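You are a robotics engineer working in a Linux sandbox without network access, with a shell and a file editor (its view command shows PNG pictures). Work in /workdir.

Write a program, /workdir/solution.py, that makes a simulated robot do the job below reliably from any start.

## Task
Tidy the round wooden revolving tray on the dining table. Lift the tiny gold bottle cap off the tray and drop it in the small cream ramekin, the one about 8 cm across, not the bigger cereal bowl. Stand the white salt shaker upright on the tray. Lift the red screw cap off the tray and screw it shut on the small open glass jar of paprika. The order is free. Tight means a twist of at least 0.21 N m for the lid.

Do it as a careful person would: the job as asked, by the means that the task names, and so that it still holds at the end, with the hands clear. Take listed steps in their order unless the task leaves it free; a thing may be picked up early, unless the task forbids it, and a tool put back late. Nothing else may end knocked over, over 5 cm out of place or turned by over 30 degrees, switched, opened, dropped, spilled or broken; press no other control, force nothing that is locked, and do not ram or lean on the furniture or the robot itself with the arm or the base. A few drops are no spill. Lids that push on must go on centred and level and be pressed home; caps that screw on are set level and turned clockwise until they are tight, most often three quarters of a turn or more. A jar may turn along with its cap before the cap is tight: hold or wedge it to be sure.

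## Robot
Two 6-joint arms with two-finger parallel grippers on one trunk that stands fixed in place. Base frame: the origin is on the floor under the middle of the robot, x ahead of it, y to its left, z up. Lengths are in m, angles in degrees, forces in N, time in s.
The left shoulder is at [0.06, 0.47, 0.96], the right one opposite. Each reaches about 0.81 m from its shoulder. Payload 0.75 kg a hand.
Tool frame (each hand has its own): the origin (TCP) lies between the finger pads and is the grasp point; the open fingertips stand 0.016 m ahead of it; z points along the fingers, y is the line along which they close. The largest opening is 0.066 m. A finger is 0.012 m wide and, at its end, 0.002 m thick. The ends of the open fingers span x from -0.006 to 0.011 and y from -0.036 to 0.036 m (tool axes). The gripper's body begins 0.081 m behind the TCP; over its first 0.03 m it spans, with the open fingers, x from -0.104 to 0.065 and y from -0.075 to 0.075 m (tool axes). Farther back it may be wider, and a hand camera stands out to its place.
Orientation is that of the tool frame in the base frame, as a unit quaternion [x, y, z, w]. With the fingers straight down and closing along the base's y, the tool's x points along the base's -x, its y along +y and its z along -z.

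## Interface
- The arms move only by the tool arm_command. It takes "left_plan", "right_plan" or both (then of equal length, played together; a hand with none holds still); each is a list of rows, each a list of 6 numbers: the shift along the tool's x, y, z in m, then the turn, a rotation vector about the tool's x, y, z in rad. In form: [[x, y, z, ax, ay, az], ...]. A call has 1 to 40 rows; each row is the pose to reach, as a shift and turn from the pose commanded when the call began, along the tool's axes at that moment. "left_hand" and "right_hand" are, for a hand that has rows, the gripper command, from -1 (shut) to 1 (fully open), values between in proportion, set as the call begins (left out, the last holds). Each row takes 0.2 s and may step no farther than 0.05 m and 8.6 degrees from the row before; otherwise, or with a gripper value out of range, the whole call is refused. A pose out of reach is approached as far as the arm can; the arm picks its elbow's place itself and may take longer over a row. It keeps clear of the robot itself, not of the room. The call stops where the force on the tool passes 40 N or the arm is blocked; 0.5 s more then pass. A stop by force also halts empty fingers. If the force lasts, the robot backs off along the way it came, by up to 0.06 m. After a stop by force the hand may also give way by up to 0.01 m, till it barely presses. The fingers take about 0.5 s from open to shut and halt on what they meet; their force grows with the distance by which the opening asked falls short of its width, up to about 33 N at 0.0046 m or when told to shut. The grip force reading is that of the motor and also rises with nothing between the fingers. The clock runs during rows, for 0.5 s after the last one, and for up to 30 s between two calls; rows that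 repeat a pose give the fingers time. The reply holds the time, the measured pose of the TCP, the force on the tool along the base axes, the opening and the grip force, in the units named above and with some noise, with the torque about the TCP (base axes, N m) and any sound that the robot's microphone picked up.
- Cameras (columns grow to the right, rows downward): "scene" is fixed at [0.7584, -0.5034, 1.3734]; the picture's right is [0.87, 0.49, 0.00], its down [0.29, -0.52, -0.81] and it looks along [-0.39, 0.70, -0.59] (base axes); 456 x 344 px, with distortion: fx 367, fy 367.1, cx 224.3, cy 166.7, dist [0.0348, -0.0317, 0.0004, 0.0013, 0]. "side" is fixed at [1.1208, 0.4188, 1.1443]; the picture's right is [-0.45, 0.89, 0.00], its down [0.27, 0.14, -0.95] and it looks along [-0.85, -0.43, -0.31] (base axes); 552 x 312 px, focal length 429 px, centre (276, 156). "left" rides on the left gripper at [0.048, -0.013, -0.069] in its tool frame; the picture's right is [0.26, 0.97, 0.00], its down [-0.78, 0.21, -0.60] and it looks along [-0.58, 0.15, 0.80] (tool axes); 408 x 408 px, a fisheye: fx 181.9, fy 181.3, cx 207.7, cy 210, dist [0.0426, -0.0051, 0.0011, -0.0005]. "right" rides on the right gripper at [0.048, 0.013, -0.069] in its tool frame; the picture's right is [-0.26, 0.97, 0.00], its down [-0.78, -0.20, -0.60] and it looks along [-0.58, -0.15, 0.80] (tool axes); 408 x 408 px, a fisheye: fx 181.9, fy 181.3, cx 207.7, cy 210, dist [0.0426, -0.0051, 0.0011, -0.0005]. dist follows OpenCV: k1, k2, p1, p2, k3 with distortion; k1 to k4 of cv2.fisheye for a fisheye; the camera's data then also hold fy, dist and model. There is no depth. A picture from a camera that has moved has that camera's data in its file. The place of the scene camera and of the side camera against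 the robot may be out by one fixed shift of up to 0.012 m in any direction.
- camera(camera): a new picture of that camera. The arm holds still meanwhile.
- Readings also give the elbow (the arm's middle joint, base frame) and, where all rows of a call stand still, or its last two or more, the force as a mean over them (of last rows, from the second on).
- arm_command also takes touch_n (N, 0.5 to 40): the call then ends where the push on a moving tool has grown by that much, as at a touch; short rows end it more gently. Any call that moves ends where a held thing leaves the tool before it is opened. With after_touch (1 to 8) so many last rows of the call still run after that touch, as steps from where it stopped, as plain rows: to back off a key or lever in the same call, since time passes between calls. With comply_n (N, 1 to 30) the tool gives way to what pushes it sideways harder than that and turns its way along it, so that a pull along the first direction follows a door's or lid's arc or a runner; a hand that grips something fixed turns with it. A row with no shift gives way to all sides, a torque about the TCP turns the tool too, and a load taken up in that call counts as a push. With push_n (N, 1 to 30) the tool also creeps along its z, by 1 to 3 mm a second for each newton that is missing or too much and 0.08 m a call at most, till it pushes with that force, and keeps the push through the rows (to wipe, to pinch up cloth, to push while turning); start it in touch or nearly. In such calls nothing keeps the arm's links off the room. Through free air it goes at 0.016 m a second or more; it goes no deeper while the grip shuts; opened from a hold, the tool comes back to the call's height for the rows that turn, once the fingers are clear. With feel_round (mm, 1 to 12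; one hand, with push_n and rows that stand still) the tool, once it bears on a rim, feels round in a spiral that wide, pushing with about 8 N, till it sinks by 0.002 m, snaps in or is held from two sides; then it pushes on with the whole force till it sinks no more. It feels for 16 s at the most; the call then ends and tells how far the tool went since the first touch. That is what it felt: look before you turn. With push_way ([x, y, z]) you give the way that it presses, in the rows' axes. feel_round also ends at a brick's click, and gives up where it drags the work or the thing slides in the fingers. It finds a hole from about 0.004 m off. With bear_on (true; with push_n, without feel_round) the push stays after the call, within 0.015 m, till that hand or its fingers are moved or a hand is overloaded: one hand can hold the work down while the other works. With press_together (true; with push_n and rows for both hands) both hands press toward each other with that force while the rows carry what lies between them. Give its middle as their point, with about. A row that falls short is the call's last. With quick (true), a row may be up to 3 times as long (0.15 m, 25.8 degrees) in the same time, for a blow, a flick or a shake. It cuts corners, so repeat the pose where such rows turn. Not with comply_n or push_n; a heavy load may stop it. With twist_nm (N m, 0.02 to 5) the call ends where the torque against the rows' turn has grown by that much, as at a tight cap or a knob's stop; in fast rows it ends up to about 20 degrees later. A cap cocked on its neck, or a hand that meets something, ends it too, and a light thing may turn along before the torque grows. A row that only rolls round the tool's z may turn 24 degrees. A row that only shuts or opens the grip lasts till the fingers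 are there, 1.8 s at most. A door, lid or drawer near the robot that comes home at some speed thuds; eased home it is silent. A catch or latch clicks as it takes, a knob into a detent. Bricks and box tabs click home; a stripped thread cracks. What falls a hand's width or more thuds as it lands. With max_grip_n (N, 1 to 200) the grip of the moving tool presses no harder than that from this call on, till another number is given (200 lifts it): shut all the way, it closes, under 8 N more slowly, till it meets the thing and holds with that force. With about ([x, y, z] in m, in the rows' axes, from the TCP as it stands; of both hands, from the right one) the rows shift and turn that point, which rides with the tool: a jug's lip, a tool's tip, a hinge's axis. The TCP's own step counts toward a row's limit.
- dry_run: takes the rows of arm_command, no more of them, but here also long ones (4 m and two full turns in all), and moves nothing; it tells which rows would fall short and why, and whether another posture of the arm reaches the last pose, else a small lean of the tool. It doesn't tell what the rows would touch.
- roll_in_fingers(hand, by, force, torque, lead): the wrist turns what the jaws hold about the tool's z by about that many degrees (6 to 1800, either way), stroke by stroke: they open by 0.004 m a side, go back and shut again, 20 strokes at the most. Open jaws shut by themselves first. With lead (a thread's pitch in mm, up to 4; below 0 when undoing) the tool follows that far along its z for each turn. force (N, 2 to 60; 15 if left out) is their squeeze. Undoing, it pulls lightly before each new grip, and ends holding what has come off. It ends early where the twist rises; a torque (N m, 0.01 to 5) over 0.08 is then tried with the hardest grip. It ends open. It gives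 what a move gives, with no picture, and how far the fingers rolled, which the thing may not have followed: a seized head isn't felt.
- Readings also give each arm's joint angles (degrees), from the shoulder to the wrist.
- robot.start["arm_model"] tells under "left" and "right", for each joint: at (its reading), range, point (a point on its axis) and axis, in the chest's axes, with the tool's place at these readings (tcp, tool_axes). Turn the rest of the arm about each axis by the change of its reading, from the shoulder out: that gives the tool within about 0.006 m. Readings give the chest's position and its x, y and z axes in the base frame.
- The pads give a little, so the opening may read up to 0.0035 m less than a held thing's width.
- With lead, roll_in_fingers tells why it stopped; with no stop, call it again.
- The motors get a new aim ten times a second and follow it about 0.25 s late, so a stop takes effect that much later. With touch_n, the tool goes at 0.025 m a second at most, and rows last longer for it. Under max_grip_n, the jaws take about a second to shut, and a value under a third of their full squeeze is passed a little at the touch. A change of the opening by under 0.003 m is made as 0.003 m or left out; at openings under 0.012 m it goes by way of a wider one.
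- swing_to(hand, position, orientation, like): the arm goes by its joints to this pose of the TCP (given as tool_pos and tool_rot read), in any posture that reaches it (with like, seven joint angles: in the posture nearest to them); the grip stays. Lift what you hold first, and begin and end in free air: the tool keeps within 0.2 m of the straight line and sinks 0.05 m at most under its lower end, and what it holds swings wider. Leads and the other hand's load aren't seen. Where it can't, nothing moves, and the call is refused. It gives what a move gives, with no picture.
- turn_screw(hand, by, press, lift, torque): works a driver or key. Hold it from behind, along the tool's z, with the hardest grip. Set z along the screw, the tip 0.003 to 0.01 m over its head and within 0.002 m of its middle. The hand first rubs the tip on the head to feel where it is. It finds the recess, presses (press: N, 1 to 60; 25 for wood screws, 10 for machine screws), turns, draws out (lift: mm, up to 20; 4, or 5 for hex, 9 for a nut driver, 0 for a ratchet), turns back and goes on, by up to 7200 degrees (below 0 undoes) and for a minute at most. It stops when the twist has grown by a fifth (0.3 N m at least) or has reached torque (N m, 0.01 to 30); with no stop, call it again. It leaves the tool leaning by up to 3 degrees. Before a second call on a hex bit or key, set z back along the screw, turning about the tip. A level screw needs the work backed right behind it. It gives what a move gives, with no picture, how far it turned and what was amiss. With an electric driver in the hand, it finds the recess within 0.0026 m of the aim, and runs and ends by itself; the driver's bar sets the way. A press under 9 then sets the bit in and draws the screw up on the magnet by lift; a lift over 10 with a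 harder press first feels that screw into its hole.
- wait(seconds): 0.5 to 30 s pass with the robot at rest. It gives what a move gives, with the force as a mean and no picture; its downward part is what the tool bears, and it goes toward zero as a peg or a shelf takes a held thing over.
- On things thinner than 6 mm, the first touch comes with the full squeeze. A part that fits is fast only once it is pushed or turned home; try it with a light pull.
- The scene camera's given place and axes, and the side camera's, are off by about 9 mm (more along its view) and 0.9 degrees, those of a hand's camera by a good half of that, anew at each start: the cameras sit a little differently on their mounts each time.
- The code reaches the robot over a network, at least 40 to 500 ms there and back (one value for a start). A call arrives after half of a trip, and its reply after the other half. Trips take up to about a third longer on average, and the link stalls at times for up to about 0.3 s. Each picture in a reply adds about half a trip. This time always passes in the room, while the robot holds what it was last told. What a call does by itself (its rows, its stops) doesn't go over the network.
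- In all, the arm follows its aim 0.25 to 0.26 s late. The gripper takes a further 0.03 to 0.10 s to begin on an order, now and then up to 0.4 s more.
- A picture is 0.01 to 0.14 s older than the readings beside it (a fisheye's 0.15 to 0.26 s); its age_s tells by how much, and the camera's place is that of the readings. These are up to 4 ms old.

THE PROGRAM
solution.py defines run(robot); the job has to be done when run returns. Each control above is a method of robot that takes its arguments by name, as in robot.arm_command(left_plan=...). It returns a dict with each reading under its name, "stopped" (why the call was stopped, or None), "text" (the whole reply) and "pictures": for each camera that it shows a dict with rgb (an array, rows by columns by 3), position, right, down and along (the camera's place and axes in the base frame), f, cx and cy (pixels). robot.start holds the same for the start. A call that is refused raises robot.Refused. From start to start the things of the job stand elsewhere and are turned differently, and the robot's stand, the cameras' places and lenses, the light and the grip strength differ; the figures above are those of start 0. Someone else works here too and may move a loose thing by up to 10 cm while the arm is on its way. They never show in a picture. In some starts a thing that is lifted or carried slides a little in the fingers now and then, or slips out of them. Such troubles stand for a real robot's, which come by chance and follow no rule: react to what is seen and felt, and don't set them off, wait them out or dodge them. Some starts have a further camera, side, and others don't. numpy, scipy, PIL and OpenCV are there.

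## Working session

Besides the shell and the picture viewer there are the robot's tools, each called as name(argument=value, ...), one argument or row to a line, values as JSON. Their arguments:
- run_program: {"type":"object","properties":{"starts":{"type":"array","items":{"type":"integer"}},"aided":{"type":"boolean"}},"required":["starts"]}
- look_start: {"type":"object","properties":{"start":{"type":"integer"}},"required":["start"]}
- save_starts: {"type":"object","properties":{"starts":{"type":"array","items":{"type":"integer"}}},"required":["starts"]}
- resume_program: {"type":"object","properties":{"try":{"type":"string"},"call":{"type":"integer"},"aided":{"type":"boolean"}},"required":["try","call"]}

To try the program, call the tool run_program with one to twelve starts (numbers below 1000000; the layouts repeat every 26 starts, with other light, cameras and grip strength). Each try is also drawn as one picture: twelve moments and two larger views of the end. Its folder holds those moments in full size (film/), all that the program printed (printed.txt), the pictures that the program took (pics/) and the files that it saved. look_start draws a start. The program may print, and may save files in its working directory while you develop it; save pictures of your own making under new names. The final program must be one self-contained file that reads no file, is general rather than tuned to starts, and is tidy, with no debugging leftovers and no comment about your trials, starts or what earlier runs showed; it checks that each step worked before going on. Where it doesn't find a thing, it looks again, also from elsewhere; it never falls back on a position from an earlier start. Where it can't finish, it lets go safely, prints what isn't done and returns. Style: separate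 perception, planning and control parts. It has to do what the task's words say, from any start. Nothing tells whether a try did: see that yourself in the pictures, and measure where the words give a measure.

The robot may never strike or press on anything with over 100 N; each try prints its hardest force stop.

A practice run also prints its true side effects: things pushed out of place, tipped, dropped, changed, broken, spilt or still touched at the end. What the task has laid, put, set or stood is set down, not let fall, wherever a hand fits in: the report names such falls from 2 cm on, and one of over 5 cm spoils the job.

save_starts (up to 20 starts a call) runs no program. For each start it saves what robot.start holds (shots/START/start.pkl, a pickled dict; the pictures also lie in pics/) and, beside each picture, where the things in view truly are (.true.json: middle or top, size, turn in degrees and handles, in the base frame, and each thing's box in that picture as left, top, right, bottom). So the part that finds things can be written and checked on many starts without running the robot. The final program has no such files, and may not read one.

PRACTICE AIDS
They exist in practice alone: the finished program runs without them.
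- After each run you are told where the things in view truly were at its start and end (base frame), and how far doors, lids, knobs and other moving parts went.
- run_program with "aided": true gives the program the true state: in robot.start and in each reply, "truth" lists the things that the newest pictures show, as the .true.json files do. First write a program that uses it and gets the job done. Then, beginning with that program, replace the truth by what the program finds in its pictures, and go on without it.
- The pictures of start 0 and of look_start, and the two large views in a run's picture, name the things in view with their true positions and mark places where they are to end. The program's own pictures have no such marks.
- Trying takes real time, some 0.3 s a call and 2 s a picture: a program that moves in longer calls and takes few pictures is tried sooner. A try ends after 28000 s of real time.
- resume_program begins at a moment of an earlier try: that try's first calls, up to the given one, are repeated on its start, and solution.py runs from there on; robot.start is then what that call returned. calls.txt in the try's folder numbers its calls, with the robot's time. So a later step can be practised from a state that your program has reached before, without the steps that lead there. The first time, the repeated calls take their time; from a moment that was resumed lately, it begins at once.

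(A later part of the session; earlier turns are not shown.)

```bash
cd /workdir/dev; cat src/e_plan.py src/f_ctrl.py
```

```text
# ======================================================================================
# Planning
# ======================================================================================

EASY_REACH, FULL_REACH = 0.578, 0.59    # from shoulder to wrist, for fine work and on the way
FINGERTIPS = 0.016
FULL_GAP = 0.066


def hand_pose(arm, point, tilt=0.0, yaw=0.0, lean=0.0):
    """The tool at point, fingers down, then tilted away from the shoulder, leant aside and turned by yaw."""
    facing = turn((heading(arm.shoulder, point) + yaw) * UP)
    return make_pose(point, facing @ turn([lean, 0, 0]) @ turn([0, np.pi - tilt, 0]))


def stance(arm, pose):
    """The tool's heading and distance from the shoulder, its height, tilt, yaw and lean."""
    point = pose[:3, 3]
    towards = heading(arm.shoulder, point)
    yaw, lean, pitch = Rotation.from_matrix(turn(-towards * UP) @ pose[:3, :3] @ turn([0, np.pi, 0])).as_euler("ZXY")
    return np.array([towards, apart(point, arm.shoulder), point[2], -pitch, yaw, lean])


def wrist_from_shoulder(arm, pose):
    return pose[:3, 3] - arm.chain.hand_length * pose[:3, 2] - arm.shoulder


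def easy(arm, pose):
    return np.linalg.norm(wrist_from_shoulder(arm, pose)) < EASY_REACH


def within_reach(arm, pose):
    """The pose, drawn toward the shoulder as far as the arm's length asks for."""
    out = wrist_from_shoulder(arm, pose)
    excess = np.hypot(*out[:2]) - np.sqrt(max(FULL_REACH ** 2 - out[2] ** 2, 0))
    return make_pose(-max(excess, 0) * unit(out * (1, 1, 0))) @ pose


def backed(arm, pose, distance):
    return within_reach(arm, pose @ make_pose(-distance * UP))


def line(start, end, step):
    """Poses from start to end along a straight line, at most step apart."""
    whole = between(start, end)
    count = int(max(np.linalg.norm(whole[:3]) / step, np.linalg.norm(whole[3:]) / (7.5 * DEG))) + 1
    return [nudged(start, whole * (k + 1) / count) for k in range(count)]


def arc(arm, start, end, step=0.04):
    """Poses from start to end along an arc round the shoulder, which keeps the way within reach."""
    first, last = stance(arm, start), stance(arm, end)
    change = last - first
    length = np.linalg.norm(change[:3] * (max(first[1], last[1]), 1, 1))
    count = int(max(length / step, np.linalg.norm(change[3:] + (0, change[0], 0)) / (8 * DEG))) + 1
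    return [within_reach(arm, hand_pose(arm, arm.shoulder * (1, 1, 0) + distance * spokes(towards) + z * UP, *angles))
            for towards, distance, z, *angles in np.linspace(first, last, count + 1)[1:]]


def yaws_at(tilt):
    """The turns of the hand about the vertical that the wrist allows at a tilt."""
    most = max(150 * DEG - 2.2 * tilt, 0) // (10 * DEG) + 1e-6
    return np.arange(-int(most), int(most) + 1) * 10 * DEG


# Where the left hand takes its first pictures: x, y, z, tilt, yaw, lean. The right hand mirrors it.
SURVEY = ((0.30, 0.28, 0.27, 0, 0, 0), (0.34, 0.16, 0.22, 0, -50, 0), (0.42, 0.17, 0.26, -10, 35, 7),
          (0.53, 0.24, 0.24, 0, -15, 0), (0.58, 0.30, 0.27, 2, -80, 12), (0.52, 0.38, 0.30, 10, -35, -15),
          (0.42, 0.34, 0.33, -15, 20, 18), (0.31, 0.40, 0.30, 0, -70, 0), (0.31, 0.47, 0.33, 0, 0, 0))


def survey_pose(arm, stop):
    x, y, z, tilt, yaw, lean = stop
    mirror = 1 if arm.side == "left" else -1
    return hand_pose(arm, np.array([x, mirror * y, z]), tilt * DEG, mirror * yaw * DEG, mirror * lean * DEG)


def hand_boxes(gap):
    """The left half of the hand as boxes in the tool frame, the fingertip first: low and high corners."""
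    inner = gap / 2
    return np.array([[(-0.007, inner, 0.004), (0.008, inner + 0.006, FINGERTIPS)],
                     [(-0.011, inner, -0.012), (0.012, inner + 0.014, 0.004)],
                     [(-0.019, inner, -0.040), (0.019, inner + 0.028, -0.012)],
                     [(-0.028, inner, -0.081), (0.028, inner + 0.040, -0.040)],
                     [(0.030, 0.0, -0.111), (0.065, 0.030, -0.062)],
                     [(-0.104, 0.0, -0.140), (0.0, 0.030, -0.081)],
                     [(-0.040, 0.0, -0.111), (0.040, 0.075, -0.081)],
                     [(-0.040, 0.0, -0.240), (0.040, 0.040, -0.111)]])


def hand_points(pose, gap):
    """Points all over the hand."""
    points = [list(itertools.product(*np.linspace(low, high, 4).T)) for low, high in hand_boxes(gap)]
    return carry(pose, np.vstack([np.vstack(points) * (1, mirror, 1) for mirror in (1, -1)]))


# Where each thing is gripped: at what height above its foot, and how far ahead of the TCP.
BITES = {CAP: (0.003, 0.013), LID: (0.008, 0.008), CAPPED_JAR: (0.066, 0.0), SHAKER: (0.058, 0.002)}


def grip_pose(arm, shape, place, tilt, yaw):
    height, ahead = BITES[shape]
    return hand_pose(arm, place + height * UP, tilt, yaw) @ make_pose(-ahead * UP)


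class Load(NamedTuple):
    """A thing in the hand."""

    shape: Shape
    origin: np.ndarray   # where it stood
    tilt: float          # the hand's tilt at which it is upright
    hang: float          # how far its foot then lies below the TCP
    foot: np.ndarray     # its foot's pose in the tool frame


class Choice(NamedTuple):
    """A pose for an arm, with what else the plan has settled."""

    cost: float
    arm: object
    pose: np.ndarray
    detail: object = None


def cheapest(choices):
    return min((choice for choice in choices if choice), key=lambda choice: choice.cost, default=None)


def tilts_to(most):
    return np.arange(0, most + 1, 3) * DEG


def tight_spot(room):
    """The cost of having little room, in the measure of degrees of tilt."""
    return np.where(room > 0.001, 3000 * np.maximum(0.012 - room, 0), np.inf)


class Scene:
    """Where the things stand, and where that leaves room for a hand."""

    MIDDLE, HALF = np.array([0.52, -0.05, 0.0]), (0.36, 0.6)    # the part of the table that the arms can reach
    PLANK_FRONT, PLANK_TOP = 0.18, 0.08                         # what the arms stand on
    HOLD_HEIGHT = 0.022                                         # where the second hand takes the jar

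    def __init__(self):
        self.places = {}

    def ground(self, points):
        return TRAY_FLOOR * (apart(points, self.places[TRAY]) < TRAY.radius)

    def best_place(self, shape, views, middle, half, step):
        """The likeliest free place for a thing, on the table or on the tray, and its score."""
        best, tray = (None, 0.0), self.places.get(TRAY)
        areas = [(middle * (1, 1, 0), half)]
        if shape is not TRAY:
            areas.append((tray + TRAY_FLOOR * UP, (TRAY.radius,) * 2))
        for centre, extent in areas:
            grid, scores = score_places(shape, views, centre, extent, step)
            scores[(np.abs(grid - middle)[..., :2] > half).any(-1)] = 0
            if shape is not TRAY:
                inside = apart(grid, tray) < TRAY.edge[1] - shape.edge[1] + 0.005
                scores[~inside if centre[2] else apart(grid, tray) < TRAY.radius] = 0
                for other in set(self.places) - {shape, TRAY}:
                    scores[apart(grid, self.places[other]) < other.radius] = 0
            if scores.max() > best[1]:
                best = grid.reshape(-1, 3)[scores.argmax()], scores.max()
        return best

    def _obstacles(self, arm, without):
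        points = [circle(self.places[TRAY] + TRAY.height * UP, radius) for radius in (TRAY.edge[1], TRAY.radius)]
        for shape in set(self.places) - {TRAY, without}:
            points += [circle(self.places[shape] + share * shape.height * UP, shape.radius) for share in (0.6, 1.0)]
        points.append([(self.PLANK_FRONT, y, self.PLANK_TOP) for y in np.arange(-0.6, 0.6, 0.015)])
        points += [circle(arm.shoulder + z * UP, 0.06) for z in (-0.08, -0.04, 0.0, 0.04)]
        return np.vstack(points)

    def room(self, arm, poses, gap=FULL_GAP, without=None, load=None, others=None):
        """For each pose, how far the hand and its load stay from all else; the fingertips may meet the ground."""
        poses, boxes = np.array(poses), hand_boxes(gap)
        points = self._obstacles(arm, without) if others is None else others
        offsets = points - poses[:, None, :3, 3]
        local = offsets @ poses[:, :3, :3]
        local[..., 1] = np.abs(local[..., 1])
        room = np.min([np.linalg.norm(local - np.clip(local, *box), axis=-1).min(1) for box in boxes], axis=0)
        corners = np.array([(x, mirror * y, z) for box in boxes[2:] for x, y, z in itertools.product(*box.T)
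                            for mirror in (1, -1)]) @ poses[:, :3, :3].transpose(0, 2, 1) + poses[:, None, :3, 3]
        room = np.minimum(room, (corners[..., 2] - self.ground(corners)).min(1))
        if load:
            beside = np.linalg.norm(offsets[..., :2], axis=-1) - load.shape.radius
            room = np.minimum(room, np.maximum(beside, -offsets[..., 2] - load.hang).min(1))
            room = np.minimum(room, poses[:, 2, 3] - load.hang - self.ground(poses[:, :3, 3]))
        return room

    def route(self, arm, goal):
        """The lowest clear way to goal, as a rise and an arc that ends at goal or above it."""
        start = arm.pose
        lowest = max(min(start[2, 3], goal[2, 3]), TRAY.height + FINGERTIPS)
        for height in np.arange(lowest, max(lowest, 0.25) + 0.01, 0.01):
            top, over = (within_reach(arm, raised(pose, max(height - pose[2, 3], 0))) for pose in (start, goal))
            if self.room(arm, [top] + arc(arm, top, over, 0.01), arm.gap, load=arm.load).min() > 0.014:
                break
        return top, over

    def grip(self, arm, shape, place, tilt, gap=FULL_GAP):
        """The best pose with this tilt for taking or leaving a thing at place, if there is one."""
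        poses = {yaw: grip_pose(arm, shape, place, tilt, yaw) for yaw in yaws_at(tilt)}
        poses = {yaw: pose for yaw, pose in poses.items() if easy(arm, pose)}
        if not poses:
            return None
        room = np.min([self.room(arm, [backed(arm, pose, distance) for pose in poses.values()], gap, shape)
                       for distance in (0.0, 0.03, 0.07)], axis=0)
        costs = (tilt + 0.05 * np.abs(list(poses))) / DEG + tight_spot(room)
        return cheapest(Choice(cost, arm, pose) for cost, pose in zip(costs, poses.values()) if np.isfinite(cost))

    def transfer(self, arm, shape, place, goals, most_tilt):
        """The best grip from which a thing can be left upright at one of goals; earlier goals are better."""
        choices = []
        for tilt in tilts_to(most_tilt):
            if choices and tilt / DEG > cheapest(choices).cost:
                break
            take = self.grip(arm, shape, place, tilt)
            for rank, goal in enumerate(goals if take else ()):
                leave = self.grip(arm, shape, goal, tilt)
                if leave:
                    choices.append(take._replace(cost=take.cost + leave.cost - tilt / DEG + 6 * rank, detail=goal))
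        return cheapest(choices)

    def drop(self, arm):
        """The best pose for letting the bottle cap go in the ramekin's mouth."""
        choices = []
        for tilt, height in itertools.product(tilts_to(75)[::2], np.arange(0.025, 0.08, 0.008)):
            if not choices or tilt / DEG + 800 * height < cheapest(choices).cost:
                choice = self.grip(arm, CAP, self.places[RAMEKIN] + height * UP, tilt, gap=2 * CAP.radius + 0.01)
                choices += [choice._replace(cost=choice.cost + 800 * height)] if choice else []
        return cheapest(choices)

    def overlook(self, arm, place, seat):
        """A pose much like seat, but with the hand's camera straight above the jar at place."""
        towards = hand_pose(arm, place)[:3, :3]
        rotations = [seat[:3, :3]] + [towards @ turn([0, -tilt, 0]) @ turn(roll * DEG * UP)
                                      for tilt in tilts_to(45) for roll in range(-120, 121, 30)]
        choices = []
        for rotation in rotations:
            pose = make_pose(place + (JAR.height + 0.105) * UP - rotation @ arm.eye, rotation)
            if easy(arm, pose) and -0.1 < -rotation[2, 0] < 0.22 and self.room(arm, [pose], arm.gap)[0] > 0.008:
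                choices.append(Choice(np.linalg.norm(between(seat, pose)[3:]), arm, pose))
        return cheapest(choices)

    def jar_grip(self, arm, place):
        """The best grip for carrying the jar; the arm on the tray's side is better, for it can work over the tray."""
        choice = cheapest(self.grip(arm, CAPPED_JAR, place, tilt) for tilt in tilts_to(39))
        return choice and choice._replace(cost=choice.cost + 60 * apart(arm.shoulder, self.places[TRAY]))

    def meeting(self, arm, holder):
        """The pose to which one hand brings the jar; the detail is the pose in which the other takes it."""
        tray, origin, tilt, choices = self.places[TRAY], arm.load.origin, arm.load.tilt, []
        spots = level_grid((tray + origin) / 2, (0.18, 0.18), 0.02).reshape(-1, 3)
        detours = apart(spots, origin) + apart(spots, tray) - apart(origin, tray)
        for (spot, detour), height in itertools.product(zip(spots, detours), (0.055, 0.07, 0.085, 0.1, 0.115)):
            foot = spot + height * UP
            hold = hand_pose(holder, foot + self.HOLD_HEIGHT * UP, 90 * DEG)
            if detour < 0.14 and easy(holder, hold) and easy(arm, hand_pose(arm, foot + 0.13 * UP)):
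                room = min(self.room(holder, [backed(holder, hold, distance) for distance in (0, 0.03, 0.07)]).min(),
                           self.room(arm, [grip_pose(arm, CAPPED_JAR, foot, tilt, 0)], arm.gap, load=arm.load)[0])
                cost = 100 * detour + 30 * apart(spot, tray) + 300 * height + tight_spot(room - 0.004)
                choices += [Choice(cost, holder, hold, foot)] if np.isfinite(cost) else []
        for choice in sorted(choices, key=lambda choice: choice.cost):
            poses = [grip_pose(arm, CAPPED_JAR, choice.detail, tilt, yaw) for yaw in yaws_at(tilt)]
            room = self.room(arm, poses, others=hand_points(choice.pose, FULL_GAP))
            room = np.minimum(room, 0.02) * [easy(arm, pose) for pose in poses] - 0.001 * np.abs(yaws_at(tilt))
            if room.max() > 0.005:
                return Choice(choice.cost, arm, poses[room.argmax()], choice.pose)
        return None

    def tray_stroke(self, arm, angle):
        """The poses in which the shut fingertips, pressed on the tray, take it round anticlockwise by angle."""
        tray = self.places[TRAY] + TRAY_FLOOR * UP
        riders = [place for shape, place in self.places.items() if shape is not TRAY and place[2] > 0]
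        for tilt, first in itertools.product(tilts_to(33), np.arange(0, 360, 10) * DEG):
            tips = tray + 0.09 * spokes(first + np.linspace(0, angle, int(abs(angle) / (8 * DEG)) + 2))
            poses = [hand_pose(arm, tip, tilt) @ make_pose(-FINGERTIPS * UP) for tip in tips]
            if all(easy(arm, pose) for pose in poses) and all(apart(tips[0], place) > 0.05 for place in riders):
                return Choice(tilt / DEG, arm, poses[0], poses[1:])
        return None


# ======================================================================================
# Control
# ======================================================================================

class Friction:
    """How far a joint's command must lie beyond its angle: a sag, and a lag along the way it moves.

    Both are learnt, joint by joint, from where moves in free air end.
    """

    SAG = np.array([0.0, -1.2, -0.2, 0.0, -0.1, 0.0]) * DEG
    LAG = np.array([0.12, 1.05, 0.35, 0.15, 0.18, 0.18]) * DEG

    def __init__(self):
        self.state = np.c_[self.SAG, self.LAG]
        self.doubt = np.array([np.diag([(0.5 * DEG) ** 2, (0.25 * lag) ** 2]) for lag in self.LAG])
        self.way = np.zeros(6)

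    def head(self, step):
        """Notes a step of the joints; gives the way in which each now bears, from -1 to 1."""
        self.way = np.clip(self.way + step / (0.08 * DEG), -1, 1)
        return self.way

    def offset(self, way):
        return self.state[:, 0] + self.state[:, 1] * way

    def unsettle(self, sag, lag=0.0):
        self.doubt[:, 0, 0] += sag ** 2
        self.doubt[:, 1, 1] += lag ** 2

    def learn(self, shortfall, travel):
        self.unsettle((0.04 + travel) * self.LAG + 0.02 * DEG, (0.02 + 0.4 * travel) * self.LAG)
        for joint in np.flatnonzero(np.abs(self.way) == 1):
            slope, doubt = np.array([1.0, self.way[joint]]), self.doubt[joint]
            gain = doubt @ slope / (slope @ doubt @ slope + ((0.08 + travel) * DEG) ** 2)
            self.state[joint] += gain * np.clip(shortfall[joint], -2 * self.LAG[joint], 2 * self.LAG[joint])
            doubt -= np.outer(gain, slope @ doubt)
        self.state[:, 1] = np.clip(self.state[:, 1], 0.4 * self.LAG, 2 * self.LAG)


class Arm:
    """One arm, spoken to in true poses."""

    STIFFNESS = np.array([40.0, 170.0, 150.0, 10.0, 35.0, 10.0])    # of the joints, in N m a radian

    def __init__(self, rig, side):
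        self.rig, self.side = rig, side
        self.chain = rig.calibration.chains[side]
        self.friction = Friction()
        self.aim = self._read_pose()    # the pose last commanded, as the motors reckon it
        self.eye = None                 # the camera's place in the tool frame
        self.load = None

    def _reading(self, name):
        return np.array(self.rig.readings[f"{self.side}_{name}"], float)

    def _read_pose(self):
        return make_pose(self._reading("tool_pos"), Rotation.from_quat(self._reading("tool_rot")).as_matrix())

    @property
    def angles(self):
        return self.chain.blend(self._read_pose(), self._reading("joint angles")[self.chain.index] * DEG)

    @property
    def pose(self):
        return self.rig.calibration.tool_pose(self.side, self.angles)

    @property
    def shoulder(self):
        return carry(self.rig.calibration.to_table(self.side), self.chain.shoulder)

    @property
    def gap(self):
        return float(self._reading("finger_gap"))

    @property
    def twist(self):
        """The torque on the tool against a clockwise roll."""
        return float(-self._reading("torque") @ self.pose[:3, 2])

    def resume(self):
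        """After a stop the arm is commanded to where it stands."""
        self.aim = self._read_pose()
        self.friction.unsettle(0.5 * Friction.LAG)

    def angles_for(self, pose, near):
        zeros = self.rig.calibration.zeros(self.side)
        return self.chain.solve(inverse(self.rig.calibration.to_table(self.side)) @ pose, near + zeros) - zeros

    def swing(self, pose):
        """Goes to pose joint by joint with the elbow bent upward, also out of a full stretch."""
        angles = self.angles_for(pose, np.r_[self.angles[0], 0, 90 * DEG, 0, 90 * DEG, 0])
        self.aim, like = self.chain.forward(angles)[0], np.zeros(7)
        like[self.chain.index] = angles / DEG
        self.rig.readings.update(self.rig.robot.swing_to(
            hand=self.side, position=self.aim[:3, 3].tolist(), like=like.tolist(),
            orientation=Rotation.from_matrix(self.aim[:3, :3]).as_quat().tolist()))

    def commands(self, poses, press):
        """The motor poses that bring the tool through the poses, pressing down with a force; the last joint angles."""
        friction, path = self.friction, [self.angles]
        for pose in poses:
            path.append(self.angles_for(pose, path[-1]))
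        before = friction.way
        offsets = [friction.offset((before + friction.head(path[1] - path[0])) / 2)]
        offsets += [friction.offset(friction.head(end - start)) for start, end in zip(path, path[1:])]
        rows = [self.chain.forward(angles + offset - press * self.chain.slopes(angles)[1][2] / self.STIFFNESS)[0]
                for angles, offset in zip(path, offsets)]
        return self._spaced(rows + rows[-1:]), path[-1]

    def _spaced(self, commands):
        """The commands with more in between, so that no row is too long."""
        result, last = [], self.aim
        for command in commands:
            step = between(last, command)
            count = int(max(np.linalg.norm(step[:3]) / 0.049, np.linalg.norm(step[3:]) / (8.5 * DEG))) + 1
            result += [nudged(last, step * (k + 1) / count) for k in range(count)]
            last = command
        return result

    def rows(self, commands):
        steps = [inverse(self.aim) @ command for command in commands]
        return [np.r_[step[:3, 3], rotvec_of(step[:3, :3])].tolist() for step in steps]

    def follow(self, poses, **options):
        """Goes through the poses in free air."""
        self.rig.move({self: poses}, **options)

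    def go(self, pose, step=0.02, **options):
        """Goes straight to pose in free air."""
        self.follow(line(self.pose, pose, step), **options)

    def creep(self, poses):
        """Goes to each pose in turn, so that each move corrects the one before."""
        for pose in poses:
            self.go(pose)

    def work(self, poses, press=0.0):
        """Goes through the poses in touch with something, pressing down with a force."""
        self.rig.play({self: self.commands(poses, press)[0]})

    def lower_to_touch(self, pose, depth):
        """Goes down in short steps through pose and on by depth at most; tells whether something has stopped the tool."""
        heights = np.arange(self.pose[2, 3] - pose[2, 3], -depth - 0.003, -0.003)[1:]
        commands = self.commands([raised(pose, height) for height in heights], 0.0)[0]
        self.rig.play({self: commands[:-len(heights)]})
        for command in commands[-len(heights):-1]:
            height = self.pose[2, 3]
            self.rig.play({self: [command] * 2})
            if height - self.pose[2, 3] < 0.001:
                return True
        return False

    def roll(self, angle, advance):
        """Rolls the hand clockwise about its fingers and moves it along them."""
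        self.rig.play({self: self._spaced([self.aim @ make_pose(advance * UP, turn(angle * UP))])})

    def settle(self, pose, within=0.001, tries=4):
        """Corrects the command until the tool truly stands at pose, in free air."""
        for _ in range(tries):
            error = between(self.pose, pose)
            if np.linalg.norm(error[:3] * (1, 1, 0.5)) < within and np.linalg.norm(error[3:]) < 10 * within:
                return
            self.go(pose)

    def grip(self, gap, **options):
        """Opens or shuts the fingers to gap while the arm stands."""
        options[f"{self.side}_hand"] = float(np.clip(2 * gap / FULL_GAP - 1, -1, 1))
        self.rig.play({self: [self.aim] * 2}, **options)

    def holds(self, shape):
        """Whether the shut fingers stand as far apart as the thing is wide."""
        return 1.3 * shape.radius < self.gap < 2 * shape.radius + 0.004

    def look(self):
        view = self.rig.picture(self.side)
        self.place_view(view, self.angles, self.gap)
        return view

    def place_view(self, view, angles, gap):
        """Puts a picture taken at these joint angles where its camera truly was."""
        tool = self.rig.calibration.tool_pose(self.side, angles)
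        view.pose = self.rig.calibration.camera_pose(self.side, angles, view.pose)
        view.hide_hand(tool, gap)
        self.eye = carry(inverse(tool), view.eye)


class Rig:
    """The robot: its readings, its calibration and its two arms."""

    CHUNK = 40

    def __init__(self, robot):
        self.robot = robot
        self.readings = dict(robot.start)
        chest = np.array(robot.start["chest position"])
        self.calibration = Calibration({side: Chain(robot.start["arm_model"][side], chest) for side in SIDES})
        self.arms = {side: Arm(self, side) for side in SIDES}

    def picture(self, camera):
        return View(self.robot.camera(camera=camera)["pictures"][camera])

    def move(self, paths, **options):
        """Takes arms along their paths together, through free air."""
        starts = {arm: arm.pose for arm in paths}
        plans = {arm: arm.commands(poses, 0.0) for arm, poses in paths.items()}
        self.play({arm: plan[0] for arm, plan in plans.items()}, **options)
        for arm, (_, angles) in plans.items():
            arm.friction.learn(angles - arm.angles, np.linalg.norm(between(starts[arm], arm.pose)[:3]))

    def play(self, commands, **options):
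        """Plays lists of motor poses, one for each arm that is to move."""
        count = max(map(len, commands.values()))
        commands = {arm: poses + poses[-1:] * (count - len(poses)) for arm, poses in commands.items()}
        for first in range(0, count, self.CHUNK):
            parts = {arm: poses[first:first + self.CHUNK] for arm, poses in commands.items()}
            plans = {f"{arm.side}_plan": arm.rows(part) for arm, part in parts.items()}
            reply = self.robot.arm_command(**plans, **options)
            self.readings.update(reply)
            stop = reply["stopped"] or next((key for key in reply if "out of reach" in key), None)
            for arm, part in parts.items():
                arm.aim = part[-1]
            if stop:
                for arm in parts:
                    arm.resume()
                raise Trouble(f"a move was stopped ({stop})")
```

```bash
cd /workdir/dev; cat src/g_job.py
```

```text
# ======================================================================================
# The job
# ======================================================================================

class Handler:
    """Finding, taking and leaving things, each with its check."""

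    def __init__(self, robot):
        self.rig, self.scene = Rig(robot), Scene()
        self.arms = list(self.rig.arms.values())
        self.tray_turn = 0.0

    # ---- moving ----

    def other(self, arm):
        return next(other for other in self.arms if other is not arm)

    def travel(self, arm, goal):
        """Takes the hand to goal, over whatever stands in the way."""
        top, over = self.scene.route(arm, goal)
        if top[2, 3] > arm.pose[2, 3] + 0.003:
            arm.go(top)
        arm.follow(arc(arm, top, over, 0.025 if arm.load else 0.04))
        if over[2, 3] > goal[2, 3] + 0.003:
            arm.go(goal)
        if arm.load and not arm.holds(arm.load.shape):
            raise Trouble(f"the {arm.load.shape.name} slipped out of the fingers")

    def park(self, arm):
        home = survey_pose(arm, SURVEY[-1])
        if np.linalg.norm(between(arm.pose, home)[:3]) > 0.05:
            self.travel(arm, home)

    # ---- looking ----

    def survey_shots(self):
        """Moves both hands over the table; gives their pictures with the joint angles, as read."""
        shots = []
        for stop in SURVEY:
            self.rig.move({arm: arc(arm, arm.pose, survey_pose(arm, stop)) for arm in self.arms})
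            shots += [(arm.side, arm.angles, self.rig.picture(arm.side)) for arm in self.arms]
        return shots

    def placed(self, shots):
        for side, angles, view in shots:
            self.rig.arms[side].place_view(view, angles, self.rig.arms[side].gap)
        return [view for _, _, view in shots]

    def note(self, shape, views):
        """Notes where on the whole table many pictures show a thing; tells whether they do."""
        place, score = self.scene.best_place(shape, views, Scene.MIDDLE, Scene.HALF, 0.002)
        if score > 0.45 * shape.convincing:
            self.scene.places[shape] = place
        return score > 0.45 * shape.convincing

    def survey(self):
        """Calibrates the arms and cameras, and notes where everything stands."""
        for arm in self.arms:
            if arm.angles[2] < 30 * DEG:
                arm.swing(survey_pose(arm, SURVEY[0]))
        shots = self.survey_shots()
        if self.rig.calibration.fit(shots) < 300:
            raise Trouble("the hand cameras show too little to calibrate by")
        views = self.placed(shots)
        if not self.note(TRAY, views):
            raise Trouble("the tray is not to be seen")
        for shape in (LID, RAMEKIN, SHAKER, JAR, CAP):
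            self.note(shape, views)

    def spot(self, shape, view, reach=0.125):
        """Notes where one picture shows a thing, near where it was last seen; gives that place or None."""
        place, score = self.scene.best_place(shape, [view], self.scene.places[shape], (reach, reach), 0.001)
        if score < shape.convincing:
            return None
        self.scene.places[shape] = place
        return place

    def look_round(self, shape, arm):
        """Looks for a thing from several sides above where it was last seen; tells whether it is there."""
        for yaw in (0, 70, -70):
            self.travel(arm, within_reach(arm, hand_pose(arm, self.scene.places[shape] + 0.2 * UP, 0, yaw * DEG)))
            if self.spot(shape, arm.look(), 0.16) is not None:
                return True
        return False

    def search(self, shape, arm=None):
        """Finds a thing that is not where it was, first near by, then all over the table."""
        if arm and self.look_round(shape, arm):
            return
        for arm in self.arms:
            self.park(arm)
        if not self.note(shape, self.placed(self.survey_shots())):
            raise Trouble(f"the {shape.name} is not to be seen")

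    def whereabouts(self, shape):
        if shape not in self.scene.places:
            self.search(shape)
        return self.scene.places[shape]

    # ---- taking and leaving ----

    def approach(self, shape, plan):
        """Brings an open hand close to a thing, looking anew on the way; gives the choice that plan makes for it."""
        close, distance, searches = max(0.03, shape.height - BITES[shape][0] + 0.03), 0.09, 0
        for _ in range(10):
            expected = self.whereabouts(shape)
            choice = plan(expected)
            if self.turn_nearer(expected, choice):
                distance = 0.09
                continue
            if not choice:
                raise Trouble(f"no hand gets at the {shape.name}")
            self.park(self.other(choice.arm))
            self.travel(choice.arm, backed(choice.arm, choice.pose, distance))
            place = self.spot(shape, choice.arm.look())
            if place is None:
                searches += 1
                if searches > 2:
                    break
                self.search(shape, choice.arm)
            elif distance == close and np.linalg.norm(place - expected) < 0.006:
                return choice._replace(pose=make_pose(place - expected) @ choice.pose)
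            distance = close if place is not None and apart(place, expected) < 0.02 else 0.09
        raise Trouble(f"the {shape.name} is not found twice in one place")

    def take_hold(self, arm, shape, tilt):
        """Shuts the fingers on a thing that lies between them."""
        arm.grip(0)
        if not arm.holds(shape):
            raise Trouble(f"the fingers missed the {shape.name}")
        place, tool = self.scene.places.pop(shape), arm.pose
        arm.load = Load(shape, place, tilt, tool[2, 3] - place[2], inverse(tool) @ make_pose(place))

    def pick(self, shape, plan):
        """Grips a thing; for a flat one the fingertips first feel for what it lies on."""
        choice = self.approach(shape, plan)
        arm, pose, error = choice.arm, choice.pose, 0.0
        if shape.height < 0.02:
            arm.creep(raised(pose, height) for height in (0.018, 0.011))
            if not arm.lower_to_touch(pose, 0.016):
                raise Trouble(f"the fingertips met nothing beside the {shape.name}")
            error = carry(arm.pose, [(x, 0, FINGERTIPS) for x in (-0.006, 0.006)])[:, 2].min() - self.scene.places[shape][2]
        else:
            arm.creep(backed(arm, pose, distance) for distance in (0.02, 0.008, 0.0))
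        self.take_hold(arm, shape, stance(arm, pose)[3])
        self.rig.calibration.height_errors[arm.side] += error
        arm.load = arm.load._replace(hang=arm.load.hang - error, foot=inverse(arm.pose) @ make_pose(arm.load.origin))
        return choice

    def withdraw(self, arm):
        """Opens the hand and draws it back along its fingers."""
        arm.grip(FULL_GAP)
        arm.load = None
        arm.go(backed(arm, arm.pose, 0.06))

    def set_down(self, arm, place):
        """Stands the held thing at place by touch, and lets go of it."""
        load = arm.load
        choice = self.scene.grip(arm, load.shape, place, load.tilt)
        if not choice:
            raise Trouble(f"there is no room to set the {load.shape.name} down")
        pose = raised(choice.pose, place[2] + load.hang - choice.pose[2, 3])
        self.travel(arm, raised(pose, 0.03))
        arm.creep(raised(pose, height) for height in (0.02, 0.012))
        if not arm.lower_to_touch(pose, 0.02):
            raise Trouble(f"the {load.shape.name} met nothing to stand on")
        self.scene.places[load.shape] = place
        self.withdraw(arm)

    def let_go(self):
        """Frees both hands safely: what one still holds goes back to where it came from."""
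        for arm in sorted(self.arms, key=lambda arm: arm.load is not None):
            if arm.load and arm.holds(arm.load.shape):
                self.set_down(arm, arm.load.origin)
            elif arm.load or arm.gap < FULL_GAP - 0.005:
                if arm.load:
                    self.scene.places[arm.load.shape] = arm.pose[:3, 3] * (1, 1, 0)
                self.withdraw(arm)

    # ---- the revolving tray ----

    def turn_tray(self, angle):
        """Takes the tray round anticlockwise with a light press of the shut fingertips."""
        choice = cheapest(self.scene.tray_stroke(arm, angle) for arm in self.arms)
        if not choice:
            raise Trouble("no hand can turn the tray")
        arm, tray = choice.arm, self.scene.places[TRAY]
        self.park(self.other(arm))
        self.travel(arm, raised(choice.pose, 0.04))
        arm.grip(0.004)
        arm.go(raised(choice.pose, 0.012))
        if not arm.lower_to_touch(choice.pose, 0.014):
            raise Trouble("the fingertips did not meet the tray")
        poses = [raised(pose, arm.pose[2, 3] - choice.pose[2, 3]) for pose in choice.detail]
        arm.work([arm.pose], press=4)
        arm.work(poses, press=4)
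        arm.go(raised(arm.pose, 0.04))
        arm.grip(FULL_GAP)
        self.tray_turn += angle
        for shape, place in self.scene.places.items():
            if place[2] > 0:
                self.scene.places[shape] = carry(swivel(tray, angle * UP), place)

    def turn_nearer(self, place, choice):
        """Turns the tray if a thing on it is hard to get at and can be brought nearer; tells whether it did."""
        tray = self.scene.places[TRAY]
        if place[2] == 0 or apart(place, tray) < 0.02 or (choice and choice.cost < 36):
            return False
        shoulder = min((arm.shoulder for arm in self.arms), key=lambda shoulder: apart(shoulder, tray))
        angle = wrap(heading(tray, shoulder) - heading(tray, place))
        if abs(angle) < 25 * DEG:
            return False
        self.turn_tray(np.clip(angle, -90 * DEG, 90 * DEG))
        return True

    def turn_tray_back(self):
        while abs(wrap(self.tray_turn)) > 5 * DEG:
            self.turn_tray(np.clip(-wrap(self.tray_turn), -90 * DEG, 90 * DEG))


class Job(Handler):
    """The three steps of the job."""

    # Where to aim, relative to the jar's mouth as seen, each time the red cap has landed on the rim.
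    PECKS = np.vstack([np.zeros((2, 3)), 0.0013 * spokes(np.array([0, 180, 60, 240, 120, 300]) * DEG),
                       0.0024 * spokes(np.array([30, 210, 90, 270, 150, 330]) * DEG)])
    SNUG, TIGHT = 0.15, 0.38    # twists in N m, read at the wrist
    THREAD_LEAD = 0.0046 / (2 * np.pi)

    def __init__(self, robot):
        super().__init__(robot)
        self.jar_home = None

    # ---- the red cap ----

    def close_jar(self):
        if CAPPED_JAR not in self.scene.places:
            self.seat_lid()
        arm = self.pick(CAPPED_JAR, lambda place: cheapest(self.scene.jar_grip(arm, place) for arm in self.arms)).arm
        load, handover = arm.load, self.hand_over(arm)
        try:
            self.screw(arm, carry(handover, load.foot[:3, 3]))
        finally:
            self.take_back(arm, handover, load)
        self.set_down(arm, load.origin)
        if not self.confirm(CAPPED_JAR, arm, load.origin, 0.03):
            raise Trouble("the jar does not stand in its place")

    def seat_lid(self):
        """Fetches the red cap and sets it level over the jar's neck."""
        jar = self.whereabouts(JAR)
        arm = self.pick(LID, lambda place: cheapest(
            self.scene.transfer(arm, LID, place, [jar + JAR.height * UP], 39) for arm in self.arms)).arm
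        for offset in self.PECKS:
            jar, seat = self.aim_at_mouth(arm)
            seat = make_pose(offset) @ seat
            self.travel(arm, raised(seat, 0.022))
            arm.creep(raised(seat, height) for height in (0.016, 0.011, 0.006))
            arm.lower_to_touch(seat, 0.019)
            if arm.pose[2, 3] < seat[2, 3] - 0.006:
                del self.scene.places[JAR]
                self.scene.places[CAPPED_JAR] = jar
                self.withdraw(arm)
                return
            arm.go(raised(seat, 0.02))
        raise Trouble("the red cap does not go over the jar's neck")

    def aim_at_mouth(self, arm):
        """Measures the jar and the held red cap in one picture; gives the jar's place and the pose with rim on rim."""
        for _ in range(6):
            expected = self.scene.places[JAR]
            seat = self.scene.grip(arm, LID, expected + JAR.height * UP, arm.load.tilt)
            overlook = seat and self.scene.overlook(arm, expected, seat.pose)
            if not overlook:
                raise Trouble("the hand with the red cap does not get at the jar")
            self.travel(arm, overlook.pose)
            arm.settle(overlook.pose, 0.002, tries=1)
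            view = arm.look()
            if self.spot(JAR, view) is None:
                self.search(JAR, arm)
                continue
            jar = jar_axis(view, self.scene.places[JAR])
            if jar is None or apart(jar, view.eye) > 0.004:
                continue
            lid = held_lid(view, arm.pose @ arm.load.foot)
            if lid is None:
                raise Trouble("the red cap has shifted in the fingers")
            self.scene.places[JAR] = jar
            foot = carry(inverse(arm.pose), lid[:3, 3])
            return jar, make_pose(jar + JAR.height * UP - carry(seat.pose, foot)) @ seat.pose
        raise Trouble("the jar's mouth is not seen clearly")

    def hand_over(self, arm):
        """Brings the jar to the other hand, which takes it from the side; gives the pose in which it was let go."""
        holder = self.other(arm)
        meeting = self.scene.meeting(arm, holder)
        if not meeting:
            raise Trouble("the hands cannot meet at the jar")
        self.travel(arm, meeting.pose)
        hold = make_pose(arm.pose[:3, 3] - meeting.pose[:3, 3]) @ meeting.detail
        self.travel(holder, backed(holder, hold, 0.09))
        holder.creep(backed(holder, hold, distance) for distance in (0.05, 0.02, 0.008, 0.0))
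        holder.grip(0)
        if not holder.holds(JAR):
            raise Trouble("the second hand missed the jar")
        arm.grip(FULL_GAP)
        arm.load = None
        return arm.pose

    def screw(self, arm, foot):
        """Turns the red cap on the held jar clockwise, stroke by stroke, until it is tight."""
        arm.go(backed(arm, arm.pose, 0.07))
        for _ in range(3):
            above = grip_pose(arm, LID, foot + (CAPPED_JAR.height - LID.height + 0.035) * UP, 0, 150 * DEG)
            arm.follow(arc(arm, arm.pose, within_reach(arm, above)))
            grid, scores = score_places(CAPPED_JAR, [arm.look()], foot, (0.02, 0.02), 0.0005)
            if scores.max() < CAPPED_JAR.convincing:
                raise Trouble("the red cap is not seen on the held jar")
            pose = make_pose(grid.reshape(-1, 3)[scores.argmax()] - foot - 0.035 * UP) @ above
            arm.creep(raised(pose, height) for height in (0.016, 0.007, 0.0))
            arm.grip(0)
            if not arm.holds(LID):
                raise Trouble("the fingers missed the red cap on the held jar")
            arm.roll(0, 0.004)
            while stance(arm, arm.pose)[4] > -150 * DEG:
                angle = (16 if arm.twist < self.SNUG else 4) * DEG
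                arm.roll(angle, angle * self.THREAD_LEAD)
                if arm.twist > self.TIGHT:
                    return
            arm.grip(FULL_GAP)
            arm.go(raised(arm.pose, 0.02))
        raise Trouble("the red cap does not get tight")

    def take_back(self, arm, handover, load):
        """Takes the jar from the other hand, just as it was given."""
        holder = self.other(arm)
        arm.work([arm.pose])
        arm.grip(FULL_GAP)
        arm.follow(arc(arm, arm.pose, backed(arm, handover, 0.045)))
        arm.creep(backed(arm, handover, distance) for distance in (0.02, 0.008, 0.0))
        arm.grip(0)
        if not arm.holds(CAPPED_JAR):
            raise Trouble("the fingers missed the held jar")
        arm.load = load
        self.withdraw(holder)
        self.park(holder)

    def confirm(self, shape, arm, place, within):
        """Whether a thing that the hand has just left is seen standing at place."""
        seen = self.spot(shape, arm.look()) is not None or self.look_round(shape, arm)
        return seen and apart(self.scene.places[shape], place) < within

    # ---- the bottle cap ----

    def drop_cap(self):
        self.whereabouts(RAMEKIN)
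        drops = {arm: self.scene.drop(arm) for arm in self.arms}
        arm = self.pick(CAP, lambda place: cheapest(
            self.scene.grip(arm, CAP, place, tilt) for arm in self.arms if drops[arm] for tilt in tilts_to(42))).arm
        for _ in range(5):
            expected, choice = self.scene.places[RAMEKIN], self.scene.drop(arm)
            if not choice:
                raise Trouble("the hand with the bottle cap does not get at the ramekin")
            self.travel(arm, backed(arm, raised(choice.pose, 0.03), 0.03))
            place = self.spot(RAMEKIN, arm.look())
            if place is None:
                self.search(RAMEKIN, arm)
            elif apart(place, expected) < 0.012:
                break
        else:
            raise Trouble("the ramekin is not found twice in one place")
        pose = make_pose(place - expected) @ choice.pose
        arm.go(raised(pose, 0.012))
        arm.go(pose)
        arm.grip(2 * CAP.radius + 0.01)
        arm.load = None
        arm.go(raised(pose, 0.03))
        self.withdraw(arm)
        if gold_share(arm.look(), place) < 0.01:
            self.scene.places[CAP] = place
            raise Trouble("the bottle cap is not in the ramekin")
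        self.turn_tray_back()

    # ---- the salt shaker ----

    def stand_shaker(self):
        middle = self.scene.places[TRAY] + TRAY_FLOOR * UP
        choice = self.pick(SHAKER, lambda place: cheapest(self.scene.transfer(
            arm, SHAKER, place, [middle + offset * spokes(heading(middle, arm.shoulder)) for offset in (0, 0.025, 0.045)],
            72) for arm in self.arms))
        self.set_down(choice.arm, choice.detail)
        if not self.confirm(SHAKER, choice.arm, middle, 0.07):
            raise Trouble("the salt shaker does not stand on the tray")


def run(robot):
    job = Job(robot)
    steps = ((job.close_jar, "the red cap is not screwed shut on the jar"),
             (job.drop_cap, "the bottle cap is not in the ramekin"),
             (job.stand_shaker, "the salt shaker does not stand on the tray"))
    job.survey()
    for step, undone in steps:
        for _ in range(3):
            try:
                step()
                break
            except Trouble as trouble:
                print("Trouble:", trouble)
                job.let_go()
        else:
            print(f"Not done: {undone}.")
    for arm in job.arms:
        job.park(arm)
```

```bash
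cd /workdir/dev; ls; cat plantest.py; cat lay.py; cat ds.py; cat tracer.py; cat devsol.py; cat tr.sh; ls ../runs
```

```text
__pycache__
build.sh
devsol.py
ds.py
epi.py
errfit.py
exp.py
geo.py
jt.py
kin0.py
lag.py
lag2.py
lay.py
lib0.py
mont.py
ortho.py
plantest.py
rec.py
replay.py
s1.png
s2.png
sfm.py
sfm_005_start1.pkl
sfm_005_start28.pkl
sfm_005_start7.pkl
sheet.py
sol.py
sol_019.py
sol_020.py
src
summary.py
tr.sh
tracer.py
import sys,time; sys.path.insert(0,'/workdir/dev')
from ds import *
from lay import places
class Fake: pass
def job_for(s):
    r=Fake(); r.start=pickle.load(open(f'/workdir/shots/{s}/start.pkl','rb')); j=Job(r); P=places(s)
    for k,sh,z in (('tray',TRAY,0),('cap',CAP,TRAY_FLOOR),('lid',LID,TRAY_FLOOR),('jar',JAR,0),('ram',RAMEKIN,0),('sh',SHAKER,0)): j.scene.places[sh]=np.r_[P[k],z]
    for a in j.arms: a.eye=np.array([0.048,-0.013 if a.side=='left' else 0.013,-0.069])
    return j
def d(c):
    if not c: return 'NONE'
    s=stance(c.arm,c.pose); return '%s t%2.0f y%4.0f c%2.0f'%(c.arm.side[0],s[3]/DEG,s[4]/DEG,c.cost)
if __name__=='__main__':
  for s in range(26):
    t=time.time(); j=job_for(s); S=j.scene; jar=S.places[JAR]; o=[]
    c=cheapest(S.transfer(a,LID,S.places[LID],[jar+JAR.height*UP],39) for a in j.arms); o.append('lid '+d(c)); del S.places[LID]
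    a=c.arm; seat=S.grip(a,LID,jar+JAR.height*UP,stance(a,c.pose)[3]); o.append('seat '+d(seat)); ov=S.overlook(a,jar,seat.pose); o.append('ov %s'%(ov and round(ov.cost/DEG)))
    del S.places[JAR]; S.places[CAPPED_JAR]=jar
    c=cheapest(S.jar_grip(a,jar) for a in j.arms); o.append('jar '+d(c)); a=c.arm
    del S.places[CAPPED_JAR]; a.load=Load(CAPPED_JAR,jar,stance(a,c.pose)[3],0.066,None); m=S.meeting(a,j.other(a)); o.append('meet '+d(m)+(' z%.0f r%.0f (%.2f %.2f) room%.0f'%(m.pose[2,3]*1000-66,1000*apart(m.pose[:3,3],S.places[TRAY]),*m.pose[:2,3],1000*S.room(a,[m.pose],others=hand_points(m.detail,FULL_GAP))[0]) if m else '')); S.places[CAPPED_JAR]=jar; a.load=None
    dr={a:S.drop(a) for a in j.arms}; c=cheapest(S.grip(a,CAP,S.places[CAP],t) for a in j.arms if dr[a] for t in tilts_to(42)); o.append('cap '+d(c)); x=dr[c.arm] if c else cheapest(dr.values()); o.append('drop '+d(x)+' z%.0f'%(1000*carry(x.pose,0.013*UP)[2])); del S.places[CAP]
    mid=S.places[TRAY]+TRAY_FLOOR*UP
    c=cheapest(S.transfer(a,SHAKER,S.places[SHAKER],[mid+off*spokes(heading(mid,a.shoulder)) for off in (0,.025,.045)],72) for a in j.arms); o.append('sh '+d(c)+' o%.0f'%(1000*apart(c.detail,mid)))
    print('%2d'%s,'|'.join(o),'%.0fs'%(time.time()-t))
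import json,glob,numpy as np
def layout(s):
    T={}
    for f in glob.glob(f'/workdir/shots/{s}/**/*.true.json',recursive=True):
        J=json.load(open(f))
        for t in (J if isinstance(J,list) else J.get('things',J)): T[t['name']]=t
    return T
K={'tray':'middle of the revolving tray','cap':'bottle cap','lid':'lid','jar':'spice jar','ram':'ramekin','sh':'salt shaker'}
def places(s):
    T=layout(s); return {k:np.array(T[n].get('centre',T[n].get('top')))[:2] for k,n in K.items() if n in T}
if __name__=='__main__':
    for s in range(26):
        P=places(s); print('%2d'%s,' '.join('%s(%.2f,%5.2f) L%.2f R%.2f|'%(k,*p,np.linalg.norm(p-(.06,.47)),np.linalg.norm(p-(.06,-.47))) for k,p in P.items()))
import pickle,glob,sys,numpy as np,cv2
sys.path.insert(0,'/workdir/dev')
from sol import *
np.set_printoptions(precision=2,suppress=True,linewidth=200)
def mk(d):
    v=View.__new__(View); v.__dict__.update(d); return v
def prep(v,gap=0.066):
    v.clear=np.ones(v.rgb.shape[:2],np.uint8); v.hide_hand(v.tool,gap)
def load(run):
    D=pickle.load(open(f'/workdir/runs/{run}/log.pkl','rb')); st=D['log'][0][2]
    chest=np.array(st['chest position']); cal=Calibration({s:Chain(st['arm_model'][s],chest) for s in SIDES}); cal.values=D['values']
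    sv=[]
    for s,q,d in D['shots']:
        v=mk(dict(d)); v.pose=cal.camera_pose(s,q,v.pose); v.side=s; v.tool=cal.tool_pose(s,q); prep(v); sv.append(v)
    cu=[]
    for n,s,p,d,t in D.get('views',[]):
        v=mk(d); v.side=s; v.tool=p; v.name=n; v.truth=t; prep(v); cu.append(v)
    return dict(cal=cal,survey=sv,close=cu,truth=D.get('truth0'),start=st,D=D)
RUNS=sorted(r.split('/')[-1] for r in glob.glob('/workdir/runs/018_*') if '.' not in r.split('/')[-1])
def logged_views(run,cal=None):
    """every hand picture of a run, with corrected pose, tool pose, gap and truth"""
    D=pickle.load(open(f'/workdir/runs/{run}/log.pkl','rb')); st=dict(D['log'][0][2]); chest=np.array(st['chest position'])
    cal=Calibration({s:Chain(st['arm_model'][s],chest) for s in SIDES}); cal.values=D['values']; out=[]; T={}
    for i,(n,kw,r) in enumerate(D['log']):
        st.update(r)
        for t in r.get('truth') or []: T[t['name']]=t
        if n=='camera' and kw['camera'] in SIDES:
            s=kw['camera']; ch=cal.chains[s]; q=ch.blend(make_pose(st[s+'_tool_pos'],Rotation.from_quat(st[s+'_tool_rot']).as_matrix()),np.array(st[s+'_joint angles'])[ch.index]*DEG)
            v=View(r['pictures'][s]); v.pose=cal.camera_pose(s,q,v.pose); v.tool=cal.tool_pose(s,q); v.gap=st[s+'_finger_gap']; v.hide_hand(v.tool,v.gap); v.call=i; v.side=s; v.truth=dict(T); out.append(v)
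    return out
"""dev only: wraps the program with a call log and a trace"""
import sys,pickle,functools,traceback,copy,time
sys.path.insert(0,'/workdir/dev')
import numpy as np
np.set_printoptions(precision=1,suppress=True,linewidth=220)
K={'tray':'middle of the revolving tray','bottle cap':'bottle cap','red cap':'lid','jar':'spice jar','capped jar':'spice jar','ramekin':'ramekin','salt shaker':'salt shaker'}
class Rec:
    def __init__(s,robot,out):
        s.r=robot; s.start=robot.start; s.Refused=robot.Refused; s.log=[('start',{},robot.start)]; s.truth={}; s.seen(robot.start); s.out=out; s.t=0; s.job=None; s.extra=[]
    def seen(s,r):
        for t in r.get('truth') or []: s.truth[t['name']]=t
    def __getattr__(s,n):
        f=getattr(s.r,n)
        def g(**kw):
            try: r=f(**kw)
            except Exception as e:
                s.out('  ! %s refused: %s'%(n,e)); raise
            s.log.append((n,kw,r)); s.seen(r); s.t=r.get('time',s.t)
            s.extra.append((len(s.log)-1,dict(s.job.rig.calibration.height_errors) if s.job else {}))
            o=[]
            for side in ('left','right'):
                if side+'_plan' in kw or kw.get('hand')==side:
                    try:
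                        a=s.job.rig.arms[side]; s.job.rig.readings.update(r); P=a.pose; st=s.S.stance(a,P)
                        o.append('%s p%s t%.0f y%.0f l%.0f F%s T%.2f g%.1f'%(side[0],P[:3,3]*1000,*(st[3:]/s.S.DEG),np.round(r[side+'_force']).astype(int),a.twist,a.gap*1000))
                    except Exception as e: o.append(repr(e))
            opts={k:v for k,v in kw.items() if not k.endswith('_plan')}
            rows=max([len(v) for k,v in kw.items() if k.endswith('_plan')],default=0)
            notes=[(k,v) for k,v in r.items() if 'reach' in k or 'sound' in k or 'heard' in k]
            s.out('  [%d %.1fs] %s%s %s %s %s %s'%(len(s.log)-1,s.t,n[:3],rows or '',{k:(round(v,2) if isinstance(v,float) else v) for k,v in opts.items() if not isinstance(v,list)} or '',' | '.join(o),('STOP '+r['stopped'][:90]) if r.get('stopped') else '',notes or ''))
            return r
        return g
def show(S,v):
    if isinstance(v,S.Shape): return v.name
    if isinstance(v,S.Arm): return v.side
    if isinstance(v,S.Choice): return 'Choice(%.0f %s t%.0f y%.0f)'%(v.cost,v.arm.side,*(S.stance(v.arm,v.pose)[3:5]/S.DEG))
    if isinstance(v,np.ndarray) and v.shape==(4,4): return 'P'+str(v[:3,3]*1000)
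    if isinstance(v,np.ndarray) and v.shape==(3,): return str(v*1000)
    if isinstance(v,(float,np.floating)): return '%.3f'%v
    if isinstance(v,tuple) and not hasattr(v,'_fields'): return '('+' '.join(show(S,x) for x in v)+')'
    if isinstance(v,(bool,np.bool_,int,str,type(None))): return str(v)
    return '.'
def traced(S,robot,main=None):
    f=open('trace.txt','w'); depth=[0]
    def out(t): f.write(' '*depth[0]+t+'\n'); f.flush()
    rec=Rec(robot,out); rec.S=S
    def wrap(owner,name,quiet=False):
        g=getattr(owner,name)
        @functools.wraps(g)
        def h(*a,**k):
            t='%s(%s)'%(name,' '.join(x for x in (show(S,x) for x in a) if x!='.'))
            if not quiet: out('> '+t); depth[0]+=1
            try: r=g(*a,**k)
            except S.Trouble as e:
                if not quiet: depth[0]-=1
                if not getattr(e,'told',0): e.told=1; out('TROUBLE in %s: %s'%(t,e)); print('[%d] T: %s'%(len(rec.log)-1,e))
                raise
            if not quiet: depth[0]-=1
            if quiet or r is not None:
                extra=''
                if name=='best_place':
                    tr=rec.truth.get(K.get(a[1].name)); t='best_place(%s)'%a[1].name
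                    if tr and r[0] is not None: extra=' err %s'%((r[0][:2]-np.array(tr.get('centre',tr.get('top')))[:2])*1000)
                out('= %s -> %s%s'%(t if quiet else name,show(S,r),extra))
            return r
        setattr(owner,name,h)
    for c in (S.Handler,S.Job):
        for n,g in list(vars(c).items()):
            if callable(g) and not isinstance(g,staticmethod) and not n.startswith('_') and n not in ('other','placed','whereabouts','spot','note','turn_nearer'): wrap(c,n)
    wrap(S.Scene,'best_place',True); wrap(S.Calibration,'fit',True)
    for n in getattr(S,'TRACE',('jar_axis','held_lid','gold_share','mouth_gap','lid_tilt')):
        if hasattr(S,n): wrap(S,n,True)
    init=S.Job.__init__
    def init2(self,r): rec.job=self; init(self,r)
    S.Job.__init__=init2
    try: (main or S.run)(rec)
    except Exception: out(traceback.format_exc()); print(traceback.format_exc()[-700:])
    finally:
        print('calls',len(rec.log),'pics',sum(n=='camera' for n,_,_ in rec.log),'time %.0f'%rec.t)
        j=rec.job
        pickle.dump(dict(log=rec.log,extra=rec.extra,values=j.rig.calibration.values,places={k.name:v for k,v in j.scene.places.items()}),open('log.pkl','wb'))
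import sys; sys.path.insert(0,'/workdir/dev')
import sol, tracer
def run(robot):
    tracer.traced(sol,robot)
#!/bin/bash
# tr.sh run first last : the trace between two calls
awk -v a=$2 -v b=$3 '{ if (match($0,/\[[0-9]+ [0-9.]+s\]/)) n=substr($0,RSTART+1,RLENGTH)+0; if (n>=a && n<=b) print }' /workdir/runs/$1/trace.txt | grep -v "> park\|cam {" | sed -E "s/^ +//; s/ +/ /g; s/\[ /[/g; s/'(left|right)_hand'/h/" | cut -c1-${4:-130}
003_start9
004_start9
005_start1
005_start28
005_start7
006_start22
007_start6
007_start7
008_start8
009_start8
010_start8
011_start8
012_start8
013_start8
014_start8
015_start8
016_start8
017_start8
018_start52
018_start53
018_start54
018_start57
018_start62
018_start65
018_start69
018_start7
018_start71
018_start74
019_start3
019_start7
020_start3
020_start7
```

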